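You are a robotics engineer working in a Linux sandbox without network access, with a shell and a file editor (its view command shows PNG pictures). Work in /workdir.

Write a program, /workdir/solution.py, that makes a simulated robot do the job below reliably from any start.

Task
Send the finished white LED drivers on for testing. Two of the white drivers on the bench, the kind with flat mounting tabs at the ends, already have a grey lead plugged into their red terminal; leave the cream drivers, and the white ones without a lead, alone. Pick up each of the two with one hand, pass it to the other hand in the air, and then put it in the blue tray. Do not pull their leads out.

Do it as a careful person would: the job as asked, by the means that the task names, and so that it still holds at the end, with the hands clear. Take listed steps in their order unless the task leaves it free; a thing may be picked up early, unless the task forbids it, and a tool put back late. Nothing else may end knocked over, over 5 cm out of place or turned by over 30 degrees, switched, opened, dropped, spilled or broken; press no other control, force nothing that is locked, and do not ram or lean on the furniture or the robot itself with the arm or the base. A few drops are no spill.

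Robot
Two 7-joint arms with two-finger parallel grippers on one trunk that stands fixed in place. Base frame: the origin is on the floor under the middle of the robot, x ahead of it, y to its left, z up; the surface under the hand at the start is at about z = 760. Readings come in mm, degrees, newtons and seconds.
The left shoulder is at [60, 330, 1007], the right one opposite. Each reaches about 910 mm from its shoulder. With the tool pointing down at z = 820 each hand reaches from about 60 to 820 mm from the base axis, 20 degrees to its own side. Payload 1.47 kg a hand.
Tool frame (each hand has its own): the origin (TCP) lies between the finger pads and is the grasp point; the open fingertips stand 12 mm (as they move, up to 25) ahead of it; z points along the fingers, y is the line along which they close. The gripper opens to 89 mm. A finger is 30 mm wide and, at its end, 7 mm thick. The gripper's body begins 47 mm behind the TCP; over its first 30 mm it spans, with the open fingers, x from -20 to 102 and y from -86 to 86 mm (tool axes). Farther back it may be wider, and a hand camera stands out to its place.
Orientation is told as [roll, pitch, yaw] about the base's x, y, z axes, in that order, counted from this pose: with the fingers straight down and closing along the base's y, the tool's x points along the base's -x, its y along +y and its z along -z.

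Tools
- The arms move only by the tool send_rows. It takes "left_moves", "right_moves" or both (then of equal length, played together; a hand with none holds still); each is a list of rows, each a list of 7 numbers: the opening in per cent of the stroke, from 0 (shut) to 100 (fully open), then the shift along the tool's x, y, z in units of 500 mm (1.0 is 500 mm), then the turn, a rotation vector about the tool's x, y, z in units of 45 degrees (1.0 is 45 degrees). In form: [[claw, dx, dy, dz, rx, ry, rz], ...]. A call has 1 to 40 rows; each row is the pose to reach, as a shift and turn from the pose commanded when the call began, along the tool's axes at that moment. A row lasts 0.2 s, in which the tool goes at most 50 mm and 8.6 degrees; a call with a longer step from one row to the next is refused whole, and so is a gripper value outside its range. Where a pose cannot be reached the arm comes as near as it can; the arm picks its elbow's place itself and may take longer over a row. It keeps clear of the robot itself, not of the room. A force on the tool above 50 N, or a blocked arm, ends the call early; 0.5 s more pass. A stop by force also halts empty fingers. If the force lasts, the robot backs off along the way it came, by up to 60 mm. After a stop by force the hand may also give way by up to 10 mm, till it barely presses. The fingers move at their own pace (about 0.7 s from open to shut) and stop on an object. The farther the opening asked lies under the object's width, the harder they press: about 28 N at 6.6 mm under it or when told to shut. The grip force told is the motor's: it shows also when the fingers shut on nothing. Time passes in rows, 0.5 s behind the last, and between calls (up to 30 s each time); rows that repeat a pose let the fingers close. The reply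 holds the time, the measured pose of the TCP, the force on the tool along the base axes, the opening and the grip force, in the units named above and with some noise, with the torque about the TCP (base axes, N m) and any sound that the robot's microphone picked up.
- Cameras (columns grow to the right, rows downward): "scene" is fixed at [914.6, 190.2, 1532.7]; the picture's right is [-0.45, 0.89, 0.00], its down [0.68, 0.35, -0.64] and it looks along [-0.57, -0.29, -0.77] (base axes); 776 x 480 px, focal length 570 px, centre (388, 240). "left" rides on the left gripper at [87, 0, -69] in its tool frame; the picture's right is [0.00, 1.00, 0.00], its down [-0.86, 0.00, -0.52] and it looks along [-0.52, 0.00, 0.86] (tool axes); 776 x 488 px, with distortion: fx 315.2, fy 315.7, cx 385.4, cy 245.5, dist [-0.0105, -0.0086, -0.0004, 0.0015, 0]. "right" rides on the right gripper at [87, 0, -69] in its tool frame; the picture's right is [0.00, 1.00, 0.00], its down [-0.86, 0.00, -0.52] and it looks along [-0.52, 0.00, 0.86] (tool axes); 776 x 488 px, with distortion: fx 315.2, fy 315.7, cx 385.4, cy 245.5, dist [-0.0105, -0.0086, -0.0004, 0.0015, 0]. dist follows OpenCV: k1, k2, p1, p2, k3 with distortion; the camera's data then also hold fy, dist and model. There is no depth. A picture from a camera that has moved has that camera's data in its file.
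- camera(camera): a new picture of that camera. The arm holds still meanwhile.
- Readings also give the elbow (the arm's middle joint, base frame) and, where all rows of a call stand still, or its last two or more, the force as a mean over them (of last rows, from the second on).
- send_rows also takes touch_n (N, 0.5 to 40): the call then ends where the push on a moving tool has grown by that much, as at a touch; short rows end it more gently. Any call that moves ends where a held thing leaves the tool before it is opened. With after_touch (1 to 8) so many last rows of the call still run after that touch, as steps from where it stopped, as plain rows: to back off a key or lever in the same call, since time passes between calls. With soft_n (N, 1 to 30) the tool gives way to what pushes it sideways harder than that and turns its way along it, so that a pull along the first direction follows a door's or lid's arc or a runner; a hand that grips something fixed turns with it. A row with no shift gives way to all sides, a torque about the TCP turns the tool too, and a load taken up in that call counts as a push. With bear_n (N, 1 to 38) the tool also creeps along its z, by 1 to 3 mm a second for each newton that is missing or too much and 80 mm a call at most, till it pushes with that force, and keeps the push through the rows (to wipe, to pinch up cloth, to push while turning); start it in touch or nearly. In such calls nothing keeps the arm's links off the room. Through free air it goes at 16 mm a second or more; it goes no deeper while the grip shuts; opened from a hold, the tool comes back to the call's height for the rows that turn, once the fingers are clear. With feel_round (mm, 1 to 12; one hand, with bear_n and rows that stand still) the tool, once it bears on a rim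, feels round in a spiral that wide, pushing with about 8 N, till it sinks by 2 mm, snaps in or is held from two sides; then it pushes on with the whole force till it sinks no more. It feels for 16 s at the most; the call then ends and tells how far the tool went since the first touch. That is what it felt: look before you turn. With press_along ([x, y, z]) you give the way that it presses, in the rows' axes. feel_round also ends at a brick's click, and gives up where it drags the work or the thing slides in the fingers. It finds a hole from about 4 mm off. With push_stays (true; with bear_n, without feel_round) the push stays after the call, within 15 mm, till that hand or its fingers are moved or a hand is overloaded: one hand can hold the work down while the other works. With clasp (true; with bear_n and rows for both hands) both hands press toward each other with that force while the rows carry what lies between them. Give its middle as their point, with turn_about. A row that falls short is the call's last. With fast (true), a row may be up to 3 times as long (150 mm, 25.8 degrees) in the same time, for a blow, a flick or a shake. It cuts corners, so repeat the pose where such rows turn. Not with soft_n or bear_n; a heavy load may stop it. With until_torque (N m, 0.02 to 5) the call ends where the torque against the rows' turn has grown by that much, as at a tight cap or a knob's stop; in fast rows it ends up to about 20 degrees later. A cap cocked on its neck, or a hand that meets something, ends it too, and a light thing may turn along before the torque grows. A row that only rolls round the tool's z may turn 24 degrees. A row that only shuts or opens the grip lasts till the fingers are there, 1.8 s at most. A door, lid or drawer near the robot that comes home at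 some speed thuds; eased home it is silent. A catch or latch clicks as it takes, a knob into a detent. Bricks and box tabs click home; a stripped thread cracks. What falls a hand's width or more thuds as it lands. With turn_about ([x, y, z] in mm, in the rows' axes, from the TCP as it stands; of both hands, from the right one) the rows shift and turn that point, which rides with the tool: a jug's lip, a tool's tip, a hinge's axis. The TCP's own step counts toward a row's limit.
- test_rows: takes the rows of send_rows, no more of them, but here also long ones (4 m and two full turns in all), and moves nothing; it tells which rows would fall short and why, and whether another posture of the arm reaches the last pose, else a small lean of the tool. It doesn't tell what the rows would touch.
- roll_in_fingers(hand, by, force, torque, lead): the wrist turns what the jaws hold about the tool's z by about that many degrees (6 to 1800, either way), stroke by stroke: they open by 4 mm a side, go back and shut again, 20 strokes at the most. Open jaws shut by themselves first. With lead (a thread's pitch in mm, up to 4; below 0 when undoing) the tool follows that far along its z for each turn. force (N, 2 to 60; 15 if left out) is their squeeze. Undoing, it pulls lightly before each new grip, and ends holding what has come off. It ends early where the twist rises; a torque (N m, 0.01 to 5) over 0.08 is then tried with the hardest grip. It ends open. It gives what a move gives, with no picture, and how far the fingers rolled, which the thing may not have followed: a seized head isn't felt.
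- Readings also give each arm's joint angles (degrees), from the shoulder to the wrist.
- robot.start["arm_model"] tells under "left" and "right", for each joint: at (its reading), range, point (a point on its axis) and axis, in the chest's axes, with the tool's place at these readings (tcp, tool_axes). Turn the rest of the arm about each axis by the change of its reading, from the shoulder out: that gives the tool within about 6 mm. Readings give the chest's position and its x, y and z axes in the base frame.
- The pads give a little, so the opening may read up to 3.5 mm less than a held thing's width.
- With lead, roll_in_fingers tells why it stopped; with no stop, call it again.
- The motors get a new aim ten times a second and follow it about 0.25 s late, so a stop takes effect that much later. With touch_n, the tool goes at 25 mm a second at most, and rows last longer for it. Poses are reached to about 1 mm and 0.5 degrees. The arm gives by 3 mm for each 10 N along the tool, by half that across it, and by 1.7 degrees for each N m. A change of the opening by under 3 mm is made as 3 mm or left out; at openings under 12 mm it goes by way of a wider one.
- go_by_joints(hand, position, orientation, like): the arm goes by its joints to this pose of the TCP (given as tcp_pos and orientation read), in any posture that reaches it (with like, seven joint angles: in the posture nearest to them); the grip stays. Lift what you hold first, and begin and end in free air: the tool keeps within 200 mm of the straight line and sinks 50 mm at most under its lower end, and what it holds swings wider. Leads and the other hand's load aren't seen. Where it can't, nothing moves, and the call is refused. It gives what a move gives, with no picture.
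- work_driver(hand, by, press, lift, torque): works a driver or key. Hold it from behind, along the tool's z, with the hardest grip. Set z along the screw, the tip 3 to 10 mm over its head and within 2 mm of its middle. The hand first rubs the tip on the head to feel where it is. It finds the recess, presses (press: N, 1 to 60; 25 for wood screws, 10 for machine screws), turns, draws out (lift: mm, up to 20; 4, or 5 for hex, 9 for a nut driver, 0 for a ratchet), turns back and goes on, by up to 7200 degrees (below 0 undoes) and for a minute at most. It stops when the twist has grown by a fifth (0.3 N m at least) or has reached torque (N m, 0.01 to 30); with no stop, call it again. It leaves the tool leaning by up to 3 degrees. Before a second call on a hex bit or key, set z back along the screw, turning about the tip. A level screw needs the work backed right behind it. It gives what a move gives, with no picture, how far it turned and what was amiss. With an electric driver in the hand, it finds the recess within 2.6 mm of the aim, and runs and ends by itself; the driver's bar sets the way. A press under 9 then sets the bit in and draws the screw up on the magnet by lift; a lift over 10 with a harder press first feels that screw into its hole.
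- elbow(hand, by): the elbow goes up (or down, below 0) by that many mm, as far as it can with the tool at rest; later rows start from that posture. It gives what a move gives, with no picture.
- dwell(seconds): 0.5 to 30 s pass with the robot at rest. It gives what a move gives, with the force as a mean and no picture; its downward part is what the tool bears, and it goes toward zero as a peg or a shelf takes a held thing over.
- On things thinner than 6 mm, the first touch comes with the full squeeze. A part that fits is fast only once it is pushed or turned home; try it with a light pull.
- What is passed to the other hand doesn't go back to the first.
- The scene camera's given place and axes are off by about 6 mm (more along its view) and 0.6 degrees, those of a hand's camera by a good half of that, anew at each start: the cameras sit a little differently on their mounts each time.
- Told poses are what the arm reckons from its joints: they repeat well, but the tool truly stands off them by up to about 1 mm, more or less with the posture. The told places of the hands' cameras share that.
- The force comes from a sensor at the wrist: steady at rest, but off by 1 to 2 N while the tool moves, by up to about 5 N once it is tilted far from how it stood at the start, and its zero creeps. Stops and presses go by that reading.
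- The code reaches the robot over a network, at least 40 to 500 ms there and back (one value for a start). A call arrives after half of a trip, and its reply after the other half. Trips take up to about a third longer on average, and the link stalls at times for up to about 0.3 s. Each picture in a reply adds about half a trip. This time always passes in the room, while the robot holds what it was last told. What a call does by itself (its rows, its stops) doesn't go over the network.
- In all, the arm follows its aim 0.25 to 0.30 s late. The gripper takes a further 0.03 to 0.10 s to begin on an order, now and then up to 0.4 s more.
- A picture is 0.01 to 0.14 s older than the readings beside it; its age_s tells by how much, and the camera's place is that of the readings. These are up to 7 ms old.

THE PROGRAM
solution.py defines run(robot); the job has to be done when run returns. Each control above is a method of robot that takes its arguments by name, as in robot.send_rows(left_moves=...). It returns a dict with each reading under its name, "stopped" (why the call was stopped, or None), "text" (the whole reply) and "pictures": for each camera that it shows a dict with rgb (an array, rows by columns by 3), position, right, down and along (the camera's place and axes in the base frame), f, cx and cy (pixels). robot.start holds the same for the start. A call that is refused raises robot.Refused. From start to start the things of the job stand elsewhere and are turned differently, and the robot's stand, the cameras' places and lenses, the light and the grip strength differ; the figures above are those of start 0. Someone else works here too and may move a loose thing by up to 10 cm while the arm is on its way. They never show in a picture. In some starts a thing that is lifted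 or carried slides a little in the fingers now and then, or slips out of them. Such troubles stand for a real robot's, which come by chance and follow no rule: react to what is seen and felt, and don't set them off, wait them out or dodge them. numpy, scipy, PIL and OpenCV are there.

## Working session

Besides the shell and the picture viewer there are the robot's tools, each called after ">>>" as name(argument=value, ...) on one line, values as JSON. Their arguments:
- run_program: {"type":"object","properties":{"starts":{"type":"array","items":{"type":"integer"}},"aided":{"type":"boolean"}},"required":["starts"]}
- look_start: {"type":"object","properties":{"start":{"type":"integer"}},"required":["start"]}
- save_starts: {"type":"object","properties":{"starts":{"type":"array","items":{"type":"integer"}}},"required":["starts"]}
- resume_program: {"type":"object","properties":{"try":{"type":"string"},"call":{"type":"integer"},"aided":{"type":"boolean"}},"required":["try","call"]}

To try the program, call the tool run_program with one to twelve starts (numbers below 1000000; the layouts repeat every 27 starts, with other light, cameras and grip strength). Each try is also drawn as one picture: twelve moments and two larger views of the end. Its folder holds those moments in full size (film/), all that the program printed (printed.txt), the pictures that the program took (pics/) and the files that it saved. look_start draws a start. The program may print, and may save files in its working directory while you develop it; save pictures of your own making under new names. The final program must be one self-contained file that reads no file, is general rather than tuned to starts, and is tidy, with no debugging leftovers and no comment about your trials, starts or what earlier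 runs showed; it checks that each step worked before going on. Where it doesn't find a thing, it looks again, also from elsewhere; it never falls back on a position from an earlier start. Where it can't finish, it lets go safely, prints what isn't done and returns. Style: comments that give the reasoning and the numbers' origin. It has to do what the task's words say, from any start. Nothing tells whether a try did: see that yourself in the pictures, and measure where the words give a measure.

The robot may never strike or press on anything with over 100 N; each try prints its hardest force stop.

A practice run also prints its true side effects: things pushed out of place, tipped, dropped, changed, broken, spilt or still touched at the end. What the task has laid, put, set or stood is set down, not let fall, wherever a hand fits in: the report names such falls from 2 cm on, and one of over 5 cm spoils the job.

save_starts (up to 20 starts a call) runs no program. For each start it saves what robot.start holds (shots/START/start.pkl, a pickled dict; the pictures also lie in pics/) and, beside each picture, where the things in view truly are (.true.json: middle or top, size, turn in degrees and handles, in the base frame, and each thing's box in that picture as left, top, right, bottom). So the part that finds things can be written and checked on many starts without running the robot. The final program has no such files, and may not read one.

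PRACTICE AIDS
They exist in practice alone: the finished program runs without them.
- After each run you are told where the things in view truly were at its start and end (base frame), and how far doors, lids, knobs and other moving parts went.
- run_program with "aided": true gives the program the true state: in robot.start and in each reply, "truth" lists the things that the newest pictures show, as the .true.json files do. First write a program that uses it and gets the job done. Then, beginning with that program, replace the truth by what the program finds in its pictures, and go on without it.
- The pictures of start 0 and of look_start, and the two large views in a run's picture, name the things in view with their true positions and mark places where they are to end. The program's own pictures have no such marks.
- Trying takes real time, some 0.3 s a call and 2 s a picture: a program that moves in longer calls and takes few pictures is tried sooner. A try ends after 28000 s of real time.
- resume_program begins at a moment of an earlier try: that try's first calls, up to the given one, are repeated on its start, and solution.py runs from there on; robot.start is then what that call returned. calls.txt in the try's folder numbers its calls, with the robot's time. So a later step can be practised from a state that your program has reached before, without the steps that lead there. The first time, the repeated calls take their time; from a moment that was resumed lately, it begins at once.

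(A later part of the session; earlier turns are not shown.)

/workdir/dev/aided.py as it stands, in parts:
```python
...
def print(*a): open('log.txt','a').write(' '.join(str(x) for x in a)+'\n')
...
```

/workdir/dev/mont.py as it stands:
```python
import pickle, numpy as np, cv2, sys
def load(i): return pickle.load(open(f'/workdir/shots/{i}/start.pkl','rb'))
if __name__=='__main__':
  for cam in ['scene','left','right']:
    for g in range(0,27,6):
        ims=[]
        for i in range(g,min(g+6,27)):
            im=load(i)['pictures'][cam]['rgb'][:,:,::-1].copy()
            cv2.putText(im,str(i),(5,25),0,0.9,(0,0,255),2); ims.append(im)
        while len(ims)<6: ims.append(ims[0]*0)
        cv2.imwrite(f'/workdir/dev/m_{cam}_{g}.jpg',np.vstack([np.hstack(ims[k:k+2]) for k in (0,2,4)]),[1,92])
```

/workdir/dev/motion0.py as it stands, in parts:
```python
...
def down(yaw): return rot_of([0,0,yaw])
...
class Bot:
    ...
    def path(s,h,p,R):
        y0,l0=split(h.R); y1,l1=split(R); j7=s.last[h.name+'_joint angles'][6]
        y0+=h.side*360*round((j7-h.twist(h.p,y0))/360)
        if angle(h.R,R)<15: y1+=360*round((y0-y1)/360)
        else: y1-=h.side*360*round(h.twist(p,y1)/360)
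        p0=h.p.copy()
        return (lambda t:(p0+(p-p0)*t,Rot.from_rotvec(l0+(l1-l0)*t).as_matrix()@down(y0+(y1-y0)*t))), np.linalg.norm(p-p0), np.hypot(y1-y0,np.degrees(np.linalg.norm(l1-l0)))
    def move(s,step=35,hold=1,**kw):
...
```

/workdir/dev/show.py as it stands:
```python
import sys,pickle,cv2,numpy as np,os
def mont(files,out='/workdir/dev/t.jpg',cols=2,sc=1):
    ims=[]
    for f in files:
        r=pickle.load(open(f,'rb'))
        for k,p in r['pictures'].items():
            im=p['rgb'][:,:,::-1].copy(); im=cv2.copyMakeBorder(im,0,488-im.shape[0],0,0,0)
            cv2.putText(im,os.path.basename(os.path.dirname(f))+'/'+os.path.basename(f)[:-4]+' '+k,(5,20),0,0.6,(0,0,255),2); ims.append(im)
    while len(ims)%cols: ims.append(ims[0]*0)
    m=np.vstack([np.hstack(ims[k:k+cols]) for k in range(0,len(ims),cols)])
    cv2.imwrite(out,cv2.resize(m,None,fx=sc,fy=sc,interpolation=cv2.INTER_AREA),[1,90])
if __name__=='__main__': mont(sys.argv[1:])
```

View /workdir/dev/t.jpg

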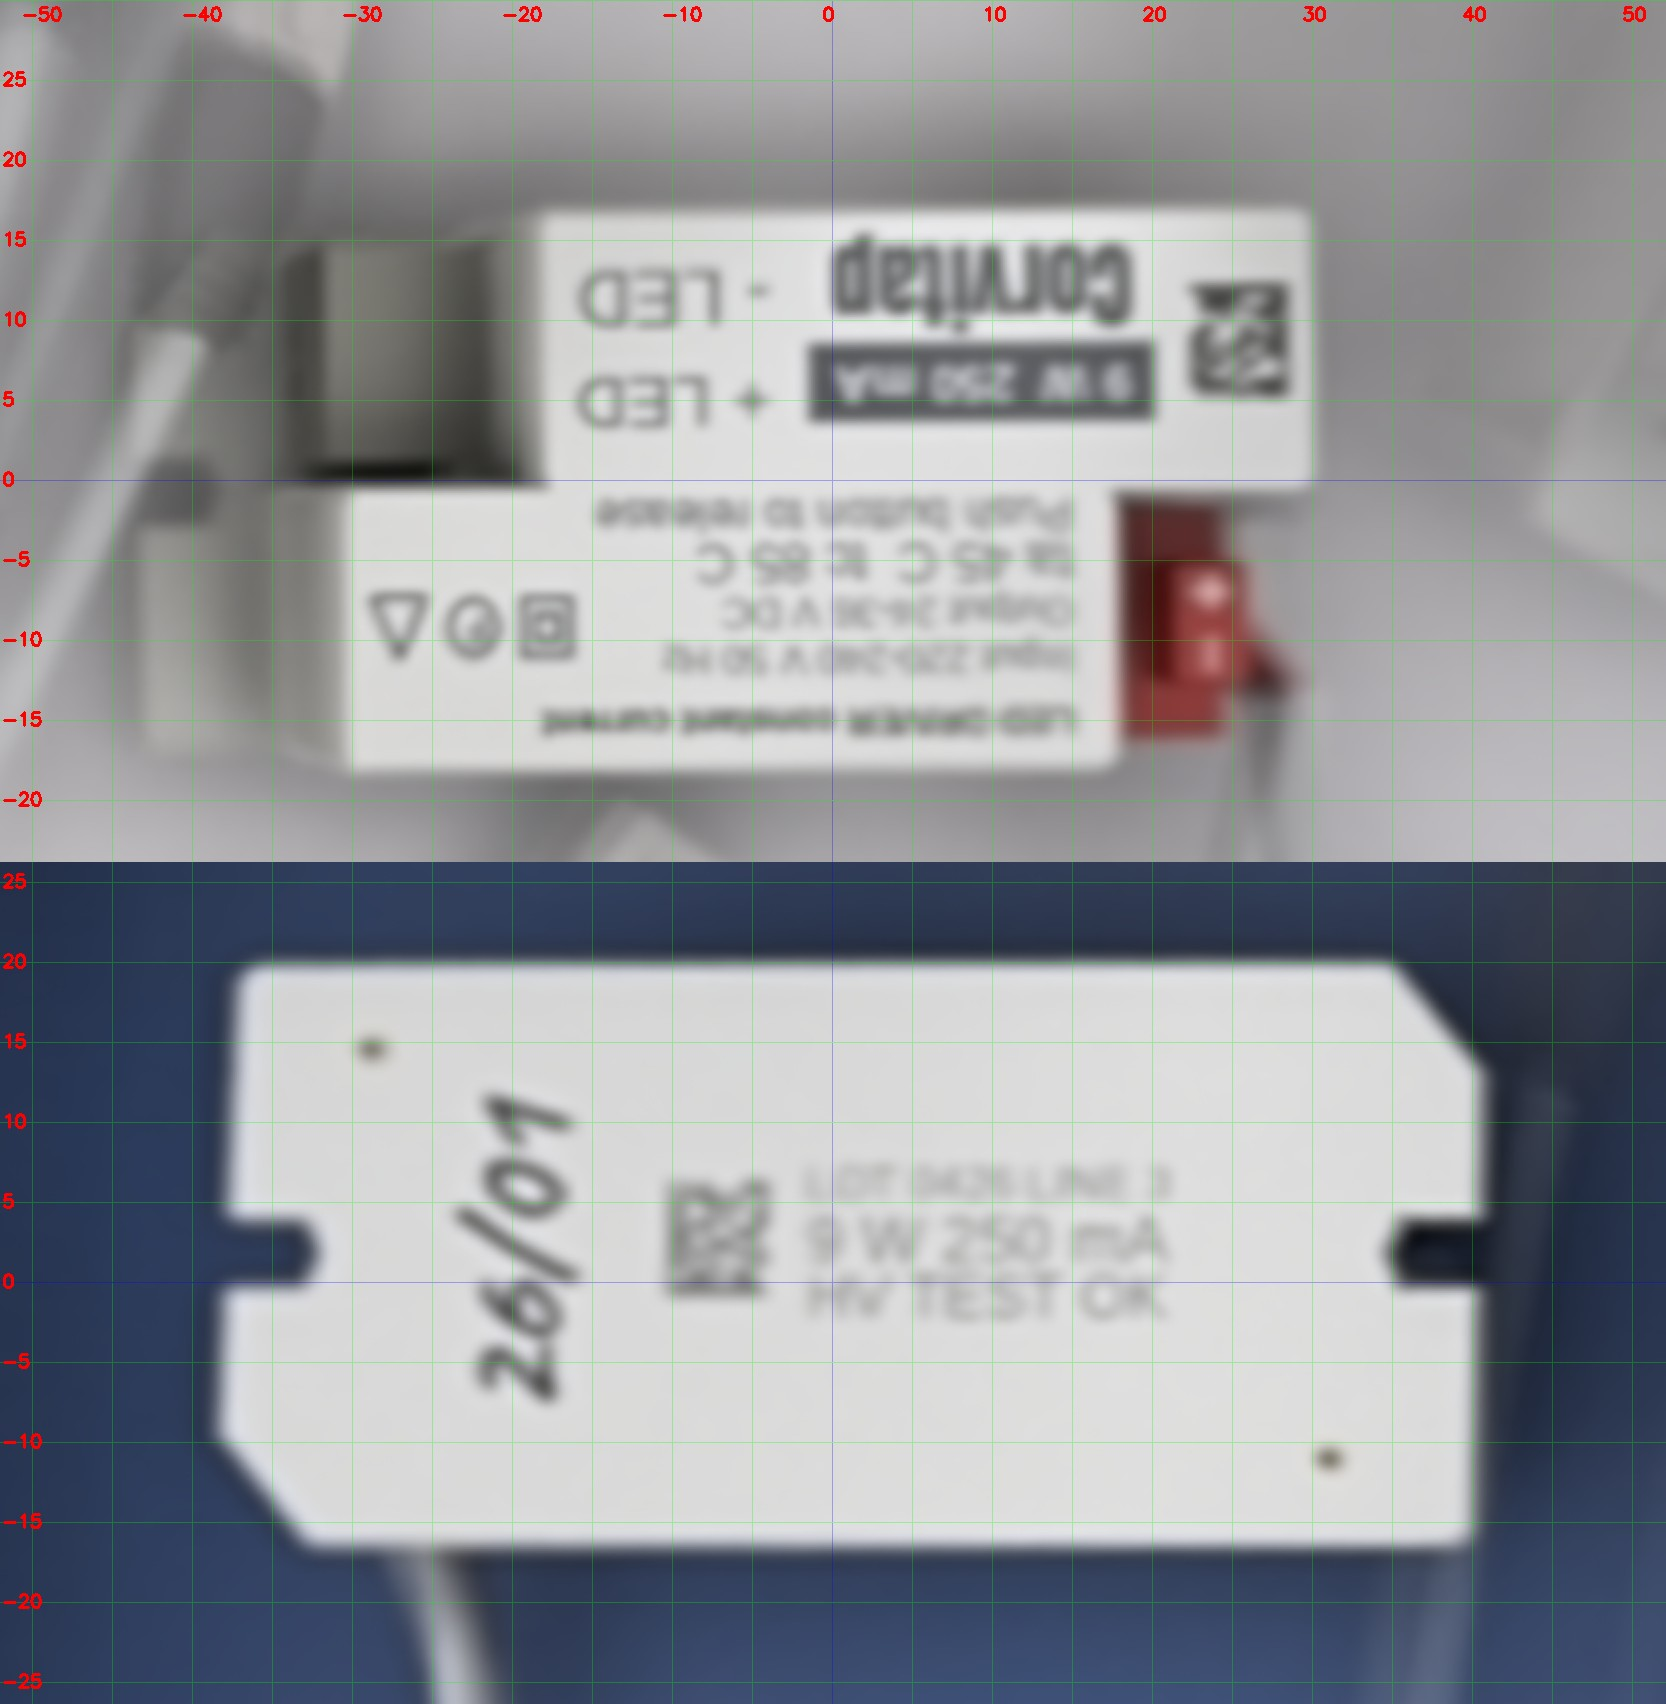

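```bash
cd /workdir
cat > dev/kin.py <<'E'
import sys; sys.path.insert(0,'/workdir/dev')
from mont import load
import numpy as np
from scipy.spatial.transform import Rotation as Rot
s=load(0); M=s['arm_model']
if __name__=='__main__':
    for h in ('left','right'):
        print(h,{k:v for k,v in M[h].items() if k!='joints'} if isinstance(M[h],dict) else '')
        for j in M[h]['joints']: print(j)
    A=np.load('/workdir/dev/tex.npz'); S=8
    def m(X,x0,x1,y0,y1,ox,oy): return X[int((30-y1-oy)*S):int((30-y0-oy)*S),int((52+x0+ox)*S):int((52+x1+ox)*S)].mean().round(2)
    for r in [(-1.4,20.3,4.3,9.1),(0.2,18.8,10.4,15.3),(22.5,28.7,5.9,12.8),(-15.7,-6.8,10.2,13.7),(-15.8,-7.6,3.9,7.1),(-14.7,15.3,-2.6,-.4),(-8.3,15.3,-5.9,-3.4),(-6.8,15.3,-8.8,-6.7),(-10.5,15.3,-11.6,-9.5),(-18,15.4,-15.5,-13.5),(-28.8,-15.8,-10.6,-6.5)]: print(r,m(A['A'],*r,-.1,-.55))
    for r in [(-24,-18,-9,10),(-12,-5.4,-2.6,4.6),(-3,20,-4,5.5)]: print(r,m(A['B'],*r,1.4,1.7))
    print([ (i,load(i)['left_tcp_pos'],load(i)['right_tcp_pos']) for i in range(0,27,3)])
E
python3 dev/kin.py; tail -12 runs/009_start12/log.txt | cut -c1-400; grep -n "mv left" runs/008_start7/log.txt | head
```

```text
left {'at': [39.96, -11.93, -1.01, 114.47, -0.21, 77.48, -141.02], 'range': [[-175.0, 175.0], [-116.0, 118.0], [-175.0, 175.0], [-3.0, 181.0], [-175.0, 175.0], [-95.0, 178.0], [-175.0, 175.0]], 'point': [[60.0, 330.0, 0.0], [60.0, 330.0, 0.0], [13.6, 368.9, 286.7], [53.5, 336.6, 297.5], [326.5, 115.8, 298.8], [326.5, 115.8, 298.8], [385.6, 68.0, 201.8]], 'axis': [[0.0, 0.0, -1.0], [0.6422, 0.7665, 0.0], [0.1585, -0.1328, -0.9784], [0.6289, 0.7775, -0.0036], [-0.7585, 0.6145, 0.217], [0.6295, 0.777, -0.0001], [0.0002, 0.0, 1.0]], 'slides': [False, False, False, False, False, False, False], 'tcp': [385.5, 68.0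, 52.0], 'tool_axes': [[-1.0, 0.0006, 0.0002], [0.0006, 1.0, 0.0], [-0.0002, 0.0, -1.0]]}
36.6 carry l [10  0 15] [530.0, 40.0, 964.0] -90.0 90 w 35.7
40.2 show l [10  0 16] [530.0, -35.0, 980.0] -140.0 90 w 35.7
40.2 show r [-23   0  96] [530.0, -35.0, 980.0] -138.0 90 w 54.9
44.0 in l [10  0 15] [530.0, -35.0, 980.0] -137.0 90 w 35.7
45.8 both r [-23   0  16] [530.0, -35.0, 980.0] -122.0 90 w 36.4
47.6 given r [-23   0  16] [530.0, -35.0, 980.0] -131.0 90 w 36.4
49.4 free r [-23   0  15] [530.0, -35.0, 980.0] -130.0 90 w 36.4
53.6 turned r [-24   0  15] [530.0, -151.0, 965.0] 90.0 90 w 36.4
  mv right [ 41.  209.6  60.6] 102.8 [-13.2, 5.4, 27.4, 112.4, -2.6, 62.8, 47.5]
  STOP 56.0 stopped in row 5 (right hand): the held thing left the tool; the commanded pose is now the measured one
56.0 over r [ 17   2 186] [553.0, -226.0, 775.0] 67.0 90 w 29.7
LOST right [ 539.9 -216.1  960.6] [{'name': 'wired flanged led driver', 'centre': [553.0, -226.0, 775.0], 'size': [37.0, 21.0, 80.0], 'yaw': 67.0, 'tilt': 90, 'foot_top_z': [760.0, 790.0]}, {'name': 'wired flanged led driver', 'centre': [532.0, 222.0, 770.0], 'size': [37.0, 21.0, 80.0], 'yaw': 147.0, 'tilt': 90, 'foot_top_z': [760.0, 781.0]}, {'name': 'wired flanged led driver', 'centre': [553.0, 
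3:  mv left [ 0.3 -0.   5.6] 0.1 [-1.3, 27.1, 24.3, 115.1, -16.5, 41.1, -13.9]
35:  mv left [-0.1 13.5 -0.6] 20.3 [-26.0, 17.1, 47.1, 120.5, 77.3, 53.8, -36.7]
41:  mv left [ 4.2  2.5 12.2] 0.1 [33.5, 49.3, 23.3, 56.3, -17.9, 77.4, 82.1]
43:  mv left [ 4.4  2.5 93.9] 0.1 [33.5, 49.5, 23.3, 56.6, -17.9, 77.0, 82.2]
44:  mv left [  4.4   2.4 124.1] 0.1 [33.5, 49.4, 23.3, 56.6, -17.9, 77.0, 82.2]
49:  mv left [ 4.9  2.4 15.6] 0.2 [33.9, 49.8, 23.0, 54.7, -17.6, 78.5, 81.9]
51:  mv left [ 4.6  1.9 89.8] 0.2 [31.9, 50.4, 26.4, 56.5, -20.4, 77.1, 83.3]
52:  mv left [  4.3   2.2 119.2] 0.2 [31.9, 50.4, 26.4, 56.5, -20.4, 77.1, 83.3]Traceback (most recent call last):
  File "/workdir/dev/kin.py", line 9, in <module>
    for j in M[h]['joints']: print(j)
             ~~~~^^^^^^^^^^
KeyError: 'joints'
```

```bash
cd /workdir; cat > dev/kin.py <<'E'
import numpy as np
A=np.load('/workdir/dev/tex.npz'); S=8
def m(X,x0,x1,y0,y1,ox,oy): return X[int((30-y1-oy)*S):int((30-y0-oy)*S),int((52+x0+ox)*S):int((52+x1+ox)*S)].mean().round(2)
for r in [(-1.4,20.3,4.3,9.1),(0.2,18.8,10.4,15.3),(22.5,28.7,5.9,12.8),(-15.7,-6.8,10.2,13.7),(-15.8,-7.6,3.9,7.1),(-14.7,15.3,-2.6,-.4),(-8.3,15.3,-5.9,-3.4),(-6.8,15.3,-8.8,-6.7),(-10.5,15.3,-11.6,-9.5),(-18,15.4,-15.5,-13.5),(-28.8,-15.8,-10.6,-6.5)]: print(r,m(A['A'],*r,-.1,-.55))
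for r in [(-24,-18,-9,10),(-12,-5.4,-2.6,4.6),(-3,20,-4,5.5)]: print(r,m(A['B'],*r,1.4,1.7))
from mont import load
print([ (i,load(i)['left_tcp_pos'],load(i)['right_tcp_pos']) for i in range(0,27,3)])
E
cd dev; python3 kin.py; cd ..
cat > dev/survey.py <<'E'
def print(*a): open('log.txt','a').write(' '.join(str(x) for x in a)+'\n')
def run(robot):
    b=Bot(robot)
    def shot(tag,h):
        r=robot.camera(camera=h)
        pickle.dump(dict(r,state={k:v for k,v in b.last.items() if k!='pictures'}),open(f'{b.n:02d}_{tag}.pkl','wb')); b.n+=1
        return r
    print(cv2.__version__,cv2.SIFT_create())
    shot('s','left'); shot('s','right')
    for yaw in (0,90,180):
        b.move(left=([520,170,980],down(yaw)),right=([520,-230,980],down(-yaw)))
        r=shot('s','left'); shot('s','right')
    ds=sorted([t for t in r['truth'] if t['name']=='wired flanged led driver'],key=lambda t:t['centre'][1])
    c=np.array(ds[0]['centre'])+[215,-380,0]
    for t in ds:
        g=np.array(t['centre']); hd=(t['yaw']-90)%360
        for z in (900,830):
            b.move(left=([g[0],g[1],900],down(hd),50)); b.move(left=([g[0],g[1],z],down(hd),50)); shot('a','left')
        b.move(left=([g[0],g[1],930],None))
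    b.move(right=([c[0],c[1],960],down(-90))); b.move(right=([c[0],c[1],920],down(-10))); shot('u','right')
E
cat dev/motion0.py dev/survey.py > solution.py
```

```text
(-1.4, 20.3, 4.3, 9.1) 0.55
(0.2, 18.8, 10.4, 15.3) 0.65
(22.5, 28.7, 5.9, 12.8) 0.57
(-15.7, -6.8, 10.2, 13.7) 0.82
(-15.8, -7.6, 3.9, 7.1) 0.83
(-14.7, 15.3, -2.6, -0.4) 0.85
(-8.3, 15.3, -5.9, -3.4) 0.88
(-6.8, 15.3, -8.8, -6.7) 0.87
(-10.5, 15.3, -11.6, -9.5) 0.87
(-18, 15.4, -15.5, -13.5) 0.77
(-28.8, -15.8, -10.6, -6.5) 0.81
(-24, -18, -9, 10) 0.77
(-12, -5.4, -2.6, 4.6) 0.74
(-3, 20, -4, 5.5) 0.91
[(0, [385.4, 68.1, 1059.0], [431.3, -249.5, 1027.9]), (3, [439.1, 145.7, 1013.1], [369.5, -130.0, 1077.7]), (6, [431.9, 164.8, 1000.4], [386.5, -254.6, 1086.2]), (9, [469.5, 234.0, 1002.2], [431.6, -167.1, 1064.4]), (12, [454.6, 85.3, 1044.6], [494.1, -319.7, 993.1]), (15, [468.6, 256.7, 989.7], [448.3, -113.9, 995.7]), (18, [408.9, 215.9, 1085.9], [383.6, -80.2, 1081.5]), (21, [365.9, 138.0, 1085.0], [469.9, -190.9, 994.9]), (24, [444.7, 245.8, 1081.7], [446.4, -121.2, 1008.1])]
```

>>> run_program(starts=[1,2,3,4,5,6,8,9], aided=true)

```text
start 1: the program ran to its end; ended at 31 s after 28 calls; force stops 0; side effects: none; picture: runs/010_start1/film.png
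truly, at the start (base frame, mm): wired flanged led driver middle [555.0, 127.0, 770.0], turned -137.0 degrees; tray wired top [566.0, -143.0, 763.0], turned -94.0 degrees; wired flanged led driver middle [632.0, 222.0, 770.0], turned 147.0 degrees; flanged led driver middle [655.0, 302.0, 833.0], turned 27.0 degrees; flanged led driver middle [684.0, 335.0, 874.0], turned 30.0 degrees; lead cable middle [572.0, 195.0, 772.0], turned to 1.6 degrees (shut 0.0, open 75.0); flanged led driver middle [653.0, 305.0, 812.0], turned 28.0 degrees; output lead middle [552.0, 166.0, 772.0], turned -137.0 degrees; flanged led driver middle [683.0, 337.0, 853.0], turned 30.0 degrees; terminal release button middle [543.0, 153.0, 775.0], slid to -0.0 (shut 0.0, open 2.0); lead plug middle [601.0, 238.0, 766.0], turned to 0.4 degrees (shut 0.0, open 75.0); flanged led driver middle [683.0, 336.0, 833.0], turned 30.0 degrees; flanged led driver middle [654.0, 303.0, 791.0], turned 28.0 degrees; flanged led driver middle [720.0, 350.0, 874.0], turned 30.0 degrees; flanged led driver middle [682.0, 338.0, 812.0], turned 31.0 degrees; terminal release button middle [654.0, 240.0, 775.0], slid to -0.0 (shut 0.0, open 2.0)
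truly, at the end (base frame, mm): wired flanged led driver middle [555.0, 127.0, 770.0], turned -137.0 degrees; wired flanged led driver middle [632.0, 222.0, 770.0], turned 147.0 degrees; flanged led driver middle [655.0, 302.0, 833.0], turned 27.0 degrees; flanged led driver middle [684.0, 335.0, 874.0], turned 30.0 degrees; flanged led driver middle [653.0, 305.0, 812.0], turned 28.0 degrees; terminal release button middle [654.0, 240.0, 775.0], slid to -0.0 (shut 0.0, open 2.0); flanged led driver middle [654.0, 303.0, 791.0], turned 28.0 degrees; flanged led driver middle [720.0, 350.0, 874.0], turned 30.0 degrees; output lead middle [669.0, 235.0, 770.0], turned 147.0 degrees; lead plug middle [601.0, 238.0, 766.0], turned to 0.4 degrees (shut 0.0, open 75.0); lead cable middle [572.0, 195.0, 772.0], turned to 1.6 degrees (shut 0.0, open 75.0); flanged led driver middle [682.0, 338.0, 812.0], turned 31.0 degrees; terminal release button middle [781.0, -225.0, 779.0], slid to -0.0 (shut 0.0, open 2.0); lead cable middle [697.0, 217.0, 770.0], turned to 1.2 degrees (shut 0.0, open 75.0); flanged led driver middle [655.0, 302.0, 770.0], turned 28.0 degrees; lead cable middle [644.0, 149.0, 762.0], turned to -1.2 degrees (shut 0.0, open 75.0)
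truly, parts that move: lead cable turns from 0 (shut) to 75 (open) degrees: 1.6 at the start, 1.6 to 1.6 on the way, 1.6 at the end; terminal release button slides from 0 (shut) to 2 (open) mm: -0 at the start, -0 to -0 on the way, -0 at the end; lead plug turns from 0 (shut) to 75 (open) degrees: 0.4 at the start, 0.4 to 0.4 on the way, 0.4 at the end; lead cable turns from 0 (shut) to 75 (open) degrees: 1.6 at the start, 1.6 to 1.6 on the way, 1.6 at the end; lead plug turns from 0 (shut) to 75 (open) degrees: -0.9 at the start, -0.9 to -0.9 on the way, -0.9 at the end; lead plug turns from 0 (shut) to 75 (open) degrees: -1.4 at the start, -1.4 to -1.4 on the way, -1.4 at the end; lead cable turns from 0 (shut) to 75 (open) degrees: -0.6 at the start, -0.6 to -0.6 on the way, -0.6 at the end; lead plug turns from 0 (shut) to 75 (open) degrees: 0.4 at the start, 0.4 to 0.4 on the way, 0.4 at the end

start 2: the program ran to its end; ended at 34 s after 28 calls; force stops 0; side effects: none; picture: runs/010_start2/film.png
truly, at the start (base frame, mm): wired flanged led driver middle [505.0, 127.0, 770.0], turned -137.0 degrees; tray wired top [506.0, -69.0, 763.0], turned -40.0 degrees; wired flanged led driver middle [582.0, 222.0, 770.0], turned 147.0 degrees; flanged led driver middle [634.0, 335.0, 874.0], turned 30.0 degrees; flanged led driver middle [605.0, 302.0, 833.0], turned 27.0 degrees; flanged led driver middle [633.0, 337.0, 853.0], turned 30.0 degrees; flanged led driver middle [603.0, 305.0, 812.0], turned 28.0 degrees; flanged led driver middle [633.0, 336.0, 833.0], turned 30.0 degrees; flanged led driver middle [670.0, 350.0, 874.0], turned 30.0 degrees; lead cable middle [522.0, 195.0, 772.0], turned to 1.6 degrees (shut 0.0, open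 75.0); flanged led driver middle [604.0, 303.0, 791.0], turned 28.0 degrees; lead plug middle [551.0, 238.0, 766.0], turned to 0.4 degrees (shut 0.0, open 75.0); output lead middle [502.0, 166.0, 772.0], turned -137.0 degrees; flanged led driver middle [632.0, 338.0, 812.0], turned 31.0 degrees; flanged led driver middle [668.0, 353.0, 853.0], turned 29.0 degrees; terminal release button middle [493.0, 153.0, 775.0], slid to -0.0 (shut 0.0, open 2.0)
truly, at the end (base frame, mm): wired flanged led driver middle [505.0, 127.0, 770.0], turned -137.0 degrees; tray wired top [506.0, -69.0, 763.0], turned -40.0 degrees; wired flanged led driver middle [582.0, 222.0, 770.0], turned 147.0 degrees; flanged led driver middle [605.0, 302.0, 833.0], turned 27.0 degrees; flanged led driver middle [634.0, 335.0, 874.0], turned 30.0 degrees; flanged led driver middle [603.0, 305.0, 812.0], turned 28.0 degrees; terminal release button middle [731.0, -225.0, 779.0], slid to -0.0 (shut 0.0, open 2.0); flanged led driver middle [633.0, 337.0, 853.0], turned 30.0 degrees; flanged led driver middle [633.0, 336.0, 833.0], turned 30.0 degrees; terminal release button middle [604.0, 240.0, 775.0], slid to -0.0 (shut 0.0, open 2.0); led driver middle [730.0, -200.0, 770.0], turned 20.0 degrees; terminal screwdriver middle [710.0, -332.0, 768.0], turned -78.0 degrees; flanged led driver middle [604.0, 303.0, 791.0], turned 28.0 degrees; flanged led driver middle [670.0, 350.0, 874.0], turned 30.0 degrees; output lead middle [619.0, 235.0, 770.0], turned 147.0 degrees; lead plug middle [551.0, 238.0, 766.0], turned to 0.4 degrees (shut 0.0, open 75.0)
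truly, parts that move: lead cable turns from 0 (shut) to 75 (open) degrees: 1.6 at the start, 1.6 to 1.6 on the way, 1.6 at the end; lead plug turns from 0 (shut) to 75 (open) degrees: 0.4 at the start, 0.4 to 0.4 on the way, 0.4 at the end; terminal release button slides from 0 (shut) to 2 (open) mm: -0 at the start, -0 to -0 on the way, -0 at the end; lead cable turns from 0 (shut) to 75 (open) degrees: 1.6 at the start, 1.6 to 1.6 on the way, 1.6 at the end; lead plug turns from 0 (shut) to 75 (open) degrees: -0.9 at the start, -0.9 to -0.9 on the way, -0.9 at the end; lead cable turns from 0 (shut) to 75 (open) degrees: -1.2 at the start, -1.2 to -1.2 on the way, -1.2 at the end; lead plug turns from 0 (shut) to 75 (open) degrees: 0.4 at the start, 0.4 to 0.4 on the way, 0.4 at the end; lead plug turns from 0 (shut) to 75 (open) degrees: -1.4 at the start, -1.4 to -1.4 on the way, -1.4 at the end

start 3: the program ran to its end; ended at 31 s after 28 calls; force stops 0; side effects: none; picture: runs/010_start3/film.png
truly, at the start (base frame, mm): wired flanged led driver middle [455.0, 127.0, 770.0], turned -137.0 degrees; tray wired top [497.0, -221.0, 763.0], turned -112.0 degrees; wired flanged led driver middle [532.0, 222.0, 770.0], turned 147.0 degrees; terminal release button middle [443.0, 153.0, 775.0], slid to -0.0 (shut 0.0, open 2.0); output lead middle [452.0, 166.0, 772.0], turned -137.0 degrees; lead cable middle [472.0, 195.0, 772.0], turned to 1.6 degrees (shut 0.0, open 75.0); lead plug middle [462.0, 86.0, 769.0], turned to -1.4 degrees (shut 0.0, open 75.0); lead plug middle [492.0, 144.0, 764.0], turned to -0.9 degrees (shut 0.0, open 75.0); lead cable middle [511.0, 105.0, 767.0], turned to -1.2 degrees (shut 0.0, open 75.0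); lead cable middle [448.0, 74.0, 762.0], turned to -0.6 degrees (shut 0.0, open 75.0); lead plug middle [453.0, 64.0, 766.0], turned to -0.2 degrees (shut 0.0, open 75.0); lead cable middle [499.0, 90.0, 765.0], turned to -0.2 degrees (shut 0.0, open 75.0); output lead middle [486.0, 88.0, 762.0], turned -68.0 degrees; flanged led driver middle [555.0, 302.0, 833.0], turned 27.0 degrees; lead plug middle [482.0, 55.0, 768.0], turned to -0.5 degrees (shut 0.0, open 75.0); lead cable middle [523.0, 88.0, 768.0], turned to -1.0 degrees (shut 0.0, open 75.0)
truly, at the end (base frame, mm): wired flanged led driver middle [455.0, 127.0, 770.0], turned -137.0 degrees; wired flanged led driver middle [532.0, 222.0, 770.0], turned 147.0 degrees; flanged led driver middle [555.0, 302.0, 833.0], turned 27.0 degrees; flanged led driver middle [584.0, 335.0, 874.0], turned 30.0 degrees; terminal release button middle [681.0, -225.0, 779.0], slid to -0.0 (shut 0.0, open 2.0); flanged led driver middle [553.0, 305.0, 812.0], turned 28.0 degrees; flanged led driver middle [583.0, 337.0, 853.0], turned 30.0 degrees; flanged led driver middle [583.0, 336.0, 833.0], turned 30.0 degrees; terminal release button middle [554.0, 240.0, 775.0], slid to -0.0 (shut 0.0, open 2.0); led driver middle [680.0, -200.0, 770.0], turned 20.0 degrees; terminal screwdriver middle [660.0, -332.0, 768.0], turned -78.0 degrees; flanged led driver middle [554.0, 303.0, 791.0], turned 28.0 degrees; flanged led driver middle [620.0, 350.0, 874.0], turned 30.0 degrees; output lead middle [569.0, 235.0, 770.0], turned 147.0 degrees; lead plug middle [501.0, 238.0, 766.0], turned to 0.4 degrees (shut 0.0, open 75.0); terminal release button middle [760.0, -233.0, 779.0], slid to -0.0 (shut 0.0, open 2.0)
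truly, parts that move: terminal release button slides from 0 (shut) to 2 (open) mm: -0 at the start, -0 to -0 on the way, -0 at the end; lead cable turns from 0 (shut) to 75 (open) degrees: 1.6 at the start, 1.6 to 1.6 on the way, 1.6 at the end; lead plug turns from 0 (shut) to 75 (open) degrees: -1.4 at the start, -1.4 to -1.4 on the way, -1.4 at the end; lead plug turns from 0 (shut) to 75 (open) degrees: -0.9 at the start, -0.9 to -0.9 on the way, -0.9 at the end; lead cable turns from 0 (shut) to 75 (open) degrees: -1.2 at the start, -1.2 to -1.2 on the way, -1.2 at the end; lead cable turns from 0 (shut) to 75 (open) degrees: -0.6 at the start, -0.6 to -0.6 on the way, -0.6 at the end; lead plug turns from 0 (shut) to 75 (open) degrees: -0.2 at the start, -0.2 to -0.2 on the way, -0.2 at the end; lead cable turns from 0 (shut) to 75 (open) degrees: -0.2 at the start, -0.2 to -0.2 on the way, -0.2 at the end

start 4: the program ran to its end; ended at 34 s after 28 calls; force stops 0; side effects: none; picture: runs/010_start4/film.png
truly, at the start (base frame, mm): wired flanged led driver middle [505.0, 127.0, 770.0], turned -137.0 degrees; tray wired top [514.0, -341.0, 763.0], turned -99.0 degrees; wired flanged led driver middle [582.0, 222.0, 770.0], turned 147.0 degrees; terminal release button middle [493.0, 153.0, 775.0], slid to -0.0 (shut 0.0, open 2.0); output lead middle [502.0, 166.0, 772.0], turned -137.0 degrees; lead cable middle [522.0, 195.0, 772.0], turned to 1.6 degrees (shut 0.0, open 75.0); lead plug middle [512.0, 86.0, 769.0], turned to -1.4 degrees (shut 0.0, open 75.0); lead plug middle [542.0, 144.0, 764.0], turned to -0.9 degrees (shut 0.0, open 75.0); lead cable middle [498.0, 74.0, 762.0], turned to -0.6 degrees (shut 0.0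, open 75.0); lead plug middle [451.0, 51.0, 764.0], turned to -0.7 degrees (shut 0.0, open 75.0); lead plug middle [503.0, 64.0, 766.0], turned to -0.2 degrees (shut 0.0, open 75.0); output lead middle [536.0, 88.0, 762.0], turned -68.0 degrees; lead cable middle [561.0, 105.0, 767.0], turned to -1.2 degrees (shut 0.0, open 75.0); lead cable middle [549.0, 90.0, 765.0], turned to -0.2 degrees (shut 0.0, open 75.0); lead plug middle [551.0, 238.0, 766.0], turned to 0.4 degrees (shut 0.0, open 75.0); lead plug middle [532.0, 55.0, 768.0], turned to -0.5 degrees (shut 0.0, open 75.0)
truly, at the end (base frame, mm): wired flanged led driver middle [505.0, 127.0, 770.0], turned -137.0 degrees; tray wired top [514.0, -341.0, 763.0], turned -99.0 degrees; wired flanged led driver middle [582.0, 222.0, 770.0], turned 147.0 degrees; flanged led driver middle [605.0, 302.0, 833.0], turned 27.0 degrees; flanged led driver middle [603.0, 305.0, 812.0], turned 28.0 degrees; terminal release button middle [731.0, -225.0, 779.0], slid to -0.0 (shut 0.0, open 2.0); terminal release button middle [604.0, 240.0, 775.0], slid to -0.0 (shut 0.0, open 2.0); led driver middle [730.0, -200.0, 770.0], turned 20.0 degrees; terminal screwdriver middle [710.0, -332.0, 768.0], turned -78.0 degrees; flanged led driver middle [604.0, 303.0, 791.0], turned 28.0 degrees; output lead middle [619.0, 235.0, 770.0], turned 147.0 degrees; lead plug middle [551.0, 238.0, 766.0], turned to 0.4 degrees (shut 0.0, open 75.0); terminal release button middle [810.0, -233.0, 779.0], slid to -0.0 (shut 0.0, open 2.0); lead cable middle [522.0, 195.0, 772.0], turned to 1.6 degrees (shut 0.0, open 75.0); flanged led driver middle [632.0, 338.0, 812.0], turned 31.0 degrees; lead cable middle [647.0, 217.0, 770.0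], turned to 1.2 degrees (shut 0.0, open 75.0)
truly, parts that move: terminal release button slides from 0 (shut) to 2 (open) mm: -0 at the start, -0 to -0 on the way, -0 at the end; lead cable turns from 0 (shut) to 75 (open) degrees: 1.6 at the start, 1.6 to 1.6 on the way, 1.6 at the end; lead plug turns from 0 (shut) to 75 (open) degrees: -1.4 at the start, -1.4 to -1.4 on the way, -1.4 at the end; lead plug turns from 0 (shut) to 75 (open) degrees: -0.9 at the start, -0.9 to -0.9 on the way, -0.9 at the end; lead cable turns from 0 (shut) to 75 (open) degrees: -0.6 at the start, -0.6 to -0.6 on the way, -0.6 at the end; lead plug turns from 0 (shut) to 75 (open) degrees: -0.7 at the start, -0.7 to -0.7 on the way, -0.7 at the end; lead plug turns from 0 (shut) to 75 (open) degrees: -0.2 at the start, -0.2 to -0.2 on the way, -0.2 at the end; lead cable turns from 0 (shut) to 75 (open) degrees: -1.2 at the start, -1.2 to -1.2 on the way, -1.2 at the end

start 5: the program ran to its end; ended at 33 s after 28 calls; force stops 0; side effects: none; picture: runs/010_start5/film.png
truly, at the start (base frame, mm): wired flanged led driver middle [505.0, 127.0, 770.0], turned -137.0 degrees; tray wired top [475.0, -333.0, 763.0], turned 69.0 degrees; wired flanged led driver middle [582.0, 222.0, 770.0], turned 147.0 degrees; TO TEST tray middle [475.0, -333.0, 780.0], turned 69.0 degrees; lead plug middle [451.0, 51.0, 764.0], turned to -0.7 degrees (shut 0.0, open 75.0); terminal release button middle [493.0, 153.0, 775.0], slid to -0.0 (shut 0.0, open 2.0); lead plug middle [512.0, 86.0, 769.0], turned to -1.4 degrees (shut 0.0, open 75.0); lead plug middle [503.0, 64.0, 766.0], turned to -0.2 degrees (shut 0.0, open 75.0); output lead middle [502.0, 166.0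, 772.0], turned -137.0 degrees; lead cable middle [498.0, 74.0, 762.0], turned to -0.6 degrees (shut 0.0, open 75.0); lead plug middle [532.0, 55.0, 768.0], turned to -0.5 degrees (shut 0.0, open 75.0); output lead middle [536.0, 88.0, 762.0], turned -68.0 degrees; lead cable middle [522.0, 195.0, 772.0], turned to 1.6 degrees (shut 0.0, open 75.0); lead cable middle [549.0, 90.0, 765.0], turned to -0.2 degrees (shut 0.0, open 75.0); lead plug middle [549.0, 76.0, 764.0], turned to 0.0 degrees (shut 0.0, open 75.0); lead plug middle [542.0, 144.0, 764.0], turned to -0.9 degrees (shut 0.0, open 75.0)
truly, at the end (base frame, mm): wired flanged led driver middle [505.0, 127.0, 770.0], turned -137.0 degrees; tray wired top [475.0, -333.0, 763.0], turned 69.0 degrees; wired flanged led driver middle [582.0, 222.0, 770.0], turned 147.0 degrees; flanged led driver middle [605.0, 302.0, 833.0], turned 27.0 degrees; flanged led driver middle [634.0, 335.0, 874.0], turned 30.0 degrees; terminal release button middle [731.0, -225.0, 779.0], slid to -0.0 (shut 0.0, open 2.0); flanged led driver middle [603.0, 305.0, 812.0], turned 28.0 degrees; terminal release button middle [604.0, 240.0, 775.0], slid to -0.0 (shut 0.0, open 2.0); terminal screwdriver middle [710.0, -332.0, 768.0], turned -78.0 degrees; led driver middle [730.0, -200.0, 770.0], turned 20.0 degrees; flanged led driver middle [604.0, 303.0, 791.0], turned 28.0 degrees; output lead middle [619.0, 235.0, 770.0], turned 147.0 degrees; lead plug middle [551.0, 238.0, 766.0], turned to 0.4 degrees (shut 0.0, open 75.0); terminal release button middle [810.0, -233.0, 779.0], slid to -0.0 (shut 0.0, open 2.0); lead cable middle [522.0, 195.0, 772.0], turned to 1.6 degrees (shut 0.0, open 75.0); flanged led driver middle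 [632.0, 338.0, 812.0], turned 31.0 degrees
truly, parts that move: lead plug turns from 0 (shut) to 75 (open) degrees: -0.7 at the start, -0.7 to -0.7 on the way, -0.7 at the end; terminal release button slides from 0 (shut) to 2 (open) mm: -0 at the start, -0 to -0 on the way, -0 at the end; lead plug turns from 0 (shut) to 75 (open) degrees: -1.4 at the start, -1.4 to -1.4 on the way, -1.4 at the end; lead plug turns from 0 (shut) to 75 (open) degrees: -0.2 at the start, -0.2 to -0.2 on the way, -0.2 at the end; lead cable turns from 0 (shut) to 75 (open) degrees: -0.6 at the start, -0.6 to -0.6 on the way, -0.6 at the end; lead plug turns from 0 (shut) to 75 (open) degrees: -0.5 at the start, -0.5 to -0.5 on the way, -0.5 at the end; lead cable turns from 0 (shut) to 75 (open) degrees: 1.6 at the start, 1.6 to 1.6 on the way, 1.6 at the end; lead cable turns from 0 (shut) to 75 (open) degrees: -0.2 at the start, -0.2 to -0.2 on the way, -0.2 at the end

start 6: the program ran to its end; ended at 37 s after 28 calls; force stops 0; side effects: none; picture: runs/010_start6/film.png
truly, at the start (base frame, mm): wired flanged led driver middle [505.0, 77.0, 770.0], turned -137.0 degrees; tray wired top [496.0, -252.0, 763.0], turned 96.0 degrees; wired flanged led driver middle [582.0, 172.0, 770.0], turned 147.0 degrees; output lead middle [502.0, 116.0, 772.0], turned -137.0 degrees; terminal release button middle [493.0, 103.0, 775.0], slid to -0.0 (shut 0.0, open 2.0); lead cable middle [522.0, 145.0, 772.0], turned to 1.6 degrees (shut 0.0, open 75.0); flanged led driver middle [605.0, 252.0, 833.0], turned 27.0 degrees; lead plug middle [551.0, 188.0, 766.0], turned to 0.4 degrees (shut 0.0, open 75.0); flanged led driver middle [634.0, 285.0, 874.0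], turned 30.0 degrees; flanged led driver middle [603.0, 255.0, 812.0], turned 28.0 degrees; lead plug middle [542.0, 94.0, 764.0], turned to -0.9 degrees (shut 0.0, open 75.0); flanged led driver middle [633.0, 287.0, 853.0], turned 30.0 degrees; lead plug middle [512.0, 36.0, 769.0], turned to -1.4 degrees (shut 0.0, open 75.0); flanged led driver middle [604.0, 253.0, 791.0], turned 28.0 degrees; lead cable middle [498.0, 24.0, 762.0], turned to -0.6 degrees (shut 0.0, open 75.0); terminal release button middle [604.0, 190.0, 775.0], slid to -0.0 (shut 0.0, open 2.0)
truly, at the end (base frame, mm): wired flanged led driver middle [505.0, 77.0, 770.0], turned -137.0 degrees; tray wired top [496.0, -252.0, 763.0], turned 96.0 degrees; wired flanged led driver middle [582.0, 172.0, 770.0], turned 147.0 degrees; flanged led driver middle [605.0, 252.0, 833.0], turned 27.0 degrees; flanged led driver middle [634.0, 285.0, 874.0], turned 30.0 degrees; terminal release button middle [731.0, -275.0, 779.0], slid to -0.0 (shut 0.0, open 2.0); flanged led driver middle [603.0, 255.0, 812.0], turned 28.0 degrees; terminal release button middle [604.0, 190.0, 775.0], slid to -0.0 (shut 0.0, open 2.0); led driver middle [730.0, -250.0, 770.0], turned 20.0 degrees; terminal screwdriver middle [710.0, -382.0, 768.0], turned -78.0 degrees; flanged led driver middle [604.0, 253.0, 791.0], turned 28.0 degrees; output lead middle [619.0, 185.0, 770.0], turned 147.0 degrees; lead plug middle [551.0, 188.0, 766.0], turned to 0.4 degrees (shut 0.0, open 75.0); terminal release button middle [810.0, -283.0, 779.0], slid to -0.0 (shut 0.0, open 2.0); lead cable middle [522.0, 145.0, 772.0], turned to 1.6 degrees (shut 0.0, open 75.0); flanged led driver middle [632.0, 288.0, 812.0], turned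 31.0 degrees
truly, parts that move: terminal release button slides from 0 (shut) to 2 (open) mm: -0 at the start, -0 to -0 on the way, -0 at the end; lead cable turns from 0 (shut) to 75 (open) degrees: 1.6 at the start, 1.6 to 1.6 on the way, 1.6 at the end; lead plug turns from 0 (shut) to 75 (open) degrees: 0.4 at the start, 0.4 to 0.4 on the way, 0.4 at the end; lead plug turns from 0 (shut) to 75 (open) degrees: -0.9 at the start, -0.9 to -0.9 on the way, -0.9 at the end; lead plug turns from 0 (shut) to 75 (open) degrees: -1.4 at the start, -1.4 to -1.4 on the way, -1.4 at the end; lead cable turns from 0 (shut) to 75 (open) degrees: -0.6 at the start, -0.6 to -0.6 on the way, -0.6 at the end; lead cable turns from 0 (shut) to 75 (open) degrees: 1.6 at the start, 1.6 to 1.6 on the way, 1.6 at the end; lead plug turns from 0 (shut) to 75 (open) degrees: 0.4 at the start, 0.4 to 0.4 on the way, 0.4 at the end

start 8: the program ran to its end; ended at 38 s after 28 calls; force stops 0; side effects: none; picture: runs/010_start8/film.png
truly, at the start (base frame, mm): wired flanged led driver middle [505.0, 77.0, 770.0], turned -137.0 degrees; tray wired top [526.0, -348.0, 763.0], turned -84.0 degrees; wired flanged led driver middle [582.0, 172.0, 770.0], turned 147.0 degrees; terminal release button middle [493.0, 103.0, 775.0], slid to -0.0 (shut 0.0, open 2.0); output lead middle [502.0, 116.0, 772.0], turned -137.0 degrees; lead cable middle [522.0, 145.0, 772.0], turned to 1.6 degrees (shut 0.0, open 75.0); lead plug middle [542.0, 94.0, 764.0], turned to -0.9 degrees (shut 0.0, open 75.0); lead plug middle [512.0, 36.0, 769.0], turned to -1.4 degrees (shut 0.0, open 75.0); lead cable middle [498.0, 24.0, 762.0], turned to -0.6 degrees (shut 0.0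, open 75.0); lead plug middle [551.0, 188.0, 766.0], turned to 0.4 degrees (shut 0.0, open 75.0); flanged led driver middle [605.0, 252.0, 833.0], turned 27.0 degrees; lead plug middle [503.0, 14.0, 766.0], turned to -0.2 degrees (shut 0.0, open 75.0); lead plug middle [451.0, 1.0, 764.0], turned to -0.7 degrees (shut 0.0, open 75.0); output lead middle [536.0, 38.0, 762.0], turned -68.0 degrees; lead cable middle [561.0, 55.0, 767.0], turned to -1.2 degrees (shut 0.0, open 75.0); lead cable middle [549.0, 40.0, 765.0], turned to -0.2 degrees (shut 0.0, open 75.0)
truly, at the end (base frame, mm): wired flanged led driver middle [505.0, 77.0, 770.0], turned -137.0 degrees; tray wired top [526.0, -348.0, 763.0], turned -84.0 degrees; wired flanged led driver middle [582.0, 172.0, 770.0], turned 147.0 degrees; flanged led driver middle [605.0, 252.0, 833.0], turned 27.0 degrees; flanged led driver middle [634.0, 285.0, 874.0], turned 30.0 degrees; terminal release button middle [731.0, -275.0, 779.0], slid to -0.0 (shut 0.0, open 2.0); flanged led driver middle [603.0, 255.0, 812.0], turned 28.0 degrees; terminal release button middle [604.0, 190.0, 775.0], slid to -0.0 (shut 0.0, open 2.0); terminal screwdriver middle [710.0, -382.0, 768.0], turned -78.0 degrees; led driver middle [730.0, -250.0, 770.0], turned 20.0 degrees; flanged led driver middle [604.0, 253.0, 791.0], turned 28.0 degrees; output lead middle [619.0, 185.0, 770.0], turned 147.0 degrees; lead plug middle [551.0, 188.0, 766.0], turned to 0.4 degrees (shut 0.0, open 75.0); terminal release button middle [810.0, -283.0, 779.0], slid to -0.0 (shut 0.0, open 2.0); lead cable middle [522.0, 145.0, 772.0], turned to 1.6 degrees (shut 0.0, open 75.0); flanged led driver middle [632.0, 288.0, 812.0], turned 31.0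 degrees
truly, parts that move: terminal release button slides from 0 (shut) to 2 (open) mm: -0 at the start, -0 to -0 on the way, -0 at the end; lead cable turns from 0 (shut) to 75 (open) degrees: 1.6 at the start, 1.6 to 1.6 on the way, 1.6 at the end; lead plug turns from 0 (shut) to 75 (open) degrees: -0.9 at the start, -0.9 to -0.9 on the way, -0.9 at the end; lead plug turns from 0 (shut) to 75 (open) degrees: -1.4 at the start, -1.4 to -1.4 on the way, -1.4 at the end; lead cable turns from 0 (shut) to 75 (open) degrees: -0.6 at the start, -0.6 to -0.6 on the way, -0.6 at the end; lead plug turns from 0 (shut) to 75 (open) degrees: 0.4 at the start, 0.4 to 0.4 on the way, 0.4 at the end; lead plug turns from 0 (shut) to 75 (open) degrees: -0.2 at the start, -0.2 to -0.2 on the way, -0.2 at the end; lead plug turns from 0 (shut) to 75 (open) degrees: -0.7 at the start, -0.7 to -0.7 on the way, -0.7 at the end

start 9: the program ran to its end; ended at 32 s after 28 calls; force stops 0; side effects: none; picture: runs/010_start9/film.png
truly, at the start (base frame, mm): wired flanged led driver middle [555.0, 127.0, 770.0], turned -137.0 degrees; tray wired top [550.0, -135.0, 763.0], turned 173.0 degrees; wired flanged led driver middle [632.0, 222.0, 770.0], turned 147.0 degrees; output lead middle [552.0, 166.0, 772.0], turned -137.0 degrees; terminal release button middle [543.0, 153.0, 775.0], slid to -0.0 (shut 0.0, open 2.0); lead cable middle [572.0, 195.0, 772.0], turned to 1.6 degrees (shut 0.0, open 75.0); flanged led driver middle [655.0, 302.0, 833.0], turned 27.0 degrees; flanged led driver middle [684.0, 335.0, 874.0], turned 30.0 degrees; lead plug middle [601.0, 238.0, 766.0], turned to 0.4 degrees (shut 0.0, open 75.0); flanged led driver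 middle [653.0, 305.0, 812.0], turned 28.0 degrees; flanged led driver middle [683.0, 337.0, 853.0], turned 30.0 degrees; lead plug middle [592.0, 144.0, 764.0], turned to -0.9 degrees (shut 0.0, open 75.0); flanged led driver middle [654.0, 303.0, 791.0], turned 28.0 degrees; flanged led driver middle [683.0, 336.0, 833.0], turned 30.0 degrees; lead plug middle [562.0, 86.0, 769.0], turned to -1.4 degrees (shut 0.0, open 75.0); terminal release button middle [654.0, 240.0, 775.0], slid to -0.0 (shut 0.0, open 2.0)
truly, at the end (base frame, mm): wired flanged led driver middle [555.0, 127.0, 770.0], turned -137.0 degrees; tray wired top [550.0, -135.0, 763.0], turned 173.0 degrees; wired flanged led driver middle [632.0, 222.0, 770.0], turned 147.0 degrees; flanged led driver middle [655.0, 302.0, 833.0], turned 27.0 degrees; flanged led driver middle [684.0, 335.0, 874.0], turned 30.0 degrees; flanged led driver middle [653.0, 305.0, 812.0], turned 28.0 degrees; flanged led driver middle [683.0, 337.0, 853.0], turned 30.0 degrees; terminal release button middle [654.0, 240.0, 775.0], slid to -0.0 (shut 0.0, open 2.0); flanged led driver middle [683.0, 336.0, 833.0], turned 30.0 degrees; flanged led driver middle [654.0, 303.0, 791.0], turned 28.0 degrees; flanged led driver middle [720.0, 350.0, 874.0], turned 30.0 degrees; output lead middle [669.0, 235.0, 770.0], turned 147.0 degrees; lead plug middle [601.0, 238.0, 766.0], turned to 0.4 degrees (shut 0.0, open 75.0); lead cable middle [572.0, 195.0, 772.0], turned to 1.6 degrees (shut 0.0, open 75.0); terminal release button middle [781.0, -225.0, 779.0], slid to -0.0 (shut 0.0, open 2.0); flanged led driver middle [682.0, 338.0, 812.0], turned 31.0 degrees
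truly, parts that move: terminal release button slides from 0 (shut) to 2 (open) mm: -0 at the start, -0 to -0 on the way, -0 at the end; lead cable turns from 0 (shut) to 75 (open) degrees: 1.6 at the start, 1.6 to 1.6 on the way, 1.6 at the end; lead plug turns from 0 (shut) to 75 (open) degrees: 0.4 at the start, 0.4 to 0.4 on the way, 0.4 at the end; lead plug turns from 0 (shut) to 75 (open) degrees: -0.9 at the start, -0.9 to -0.9 on the way, -0.9 at the end; lead plug turns from 0 (shut) to 75 (open) degrees: -1.4 at the start, -1.4 to -1.4 on the way, -1.4 at the end; lead cable turns from 0 (shut) to 75 (open) degrees: 1.6 at the start, 1.6 to 1.6 on the way, 1.6 at the end; lead cable turns from 0 (shut) to 75 (open) degrees: -0.6 at the start, -0.6 to -0.6 on the way, -0.6 at the end; lead cable turns from 0 (shut) to 75 (open) degrees: -1.2 at the start, -1.2 to -1.2 on the way, -1.2 at the end
```

```bash
cd /workdir; cat runs/010_start1/log.txt; python3 -c "
import sys; sys.path.insert(0,'dev')
from show import mont
mont(['runs/010_start2/%02d_%s.pkl'%(i,t) for i,t in [(2,'s'),(3,'s'),(4,'s'),(5,'s'),(6,'s'),(7,'s'),(10,'a'),(12,'u')]],sc=.9)"
```

```text
4.12.0 < cv2.SIFT 0x7f28746630d0>
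  mv right [-21.7   1.2   1.2] 7.2 [12.3, 64.0, -31.8, 21.3, 28.6, 97.5, -81.7]
  mv right [-16.7   1.5  26.9] 58.4 [10.3, 63.7, -19.4, 22.8, 17.6, 94.5, -108.8]
```

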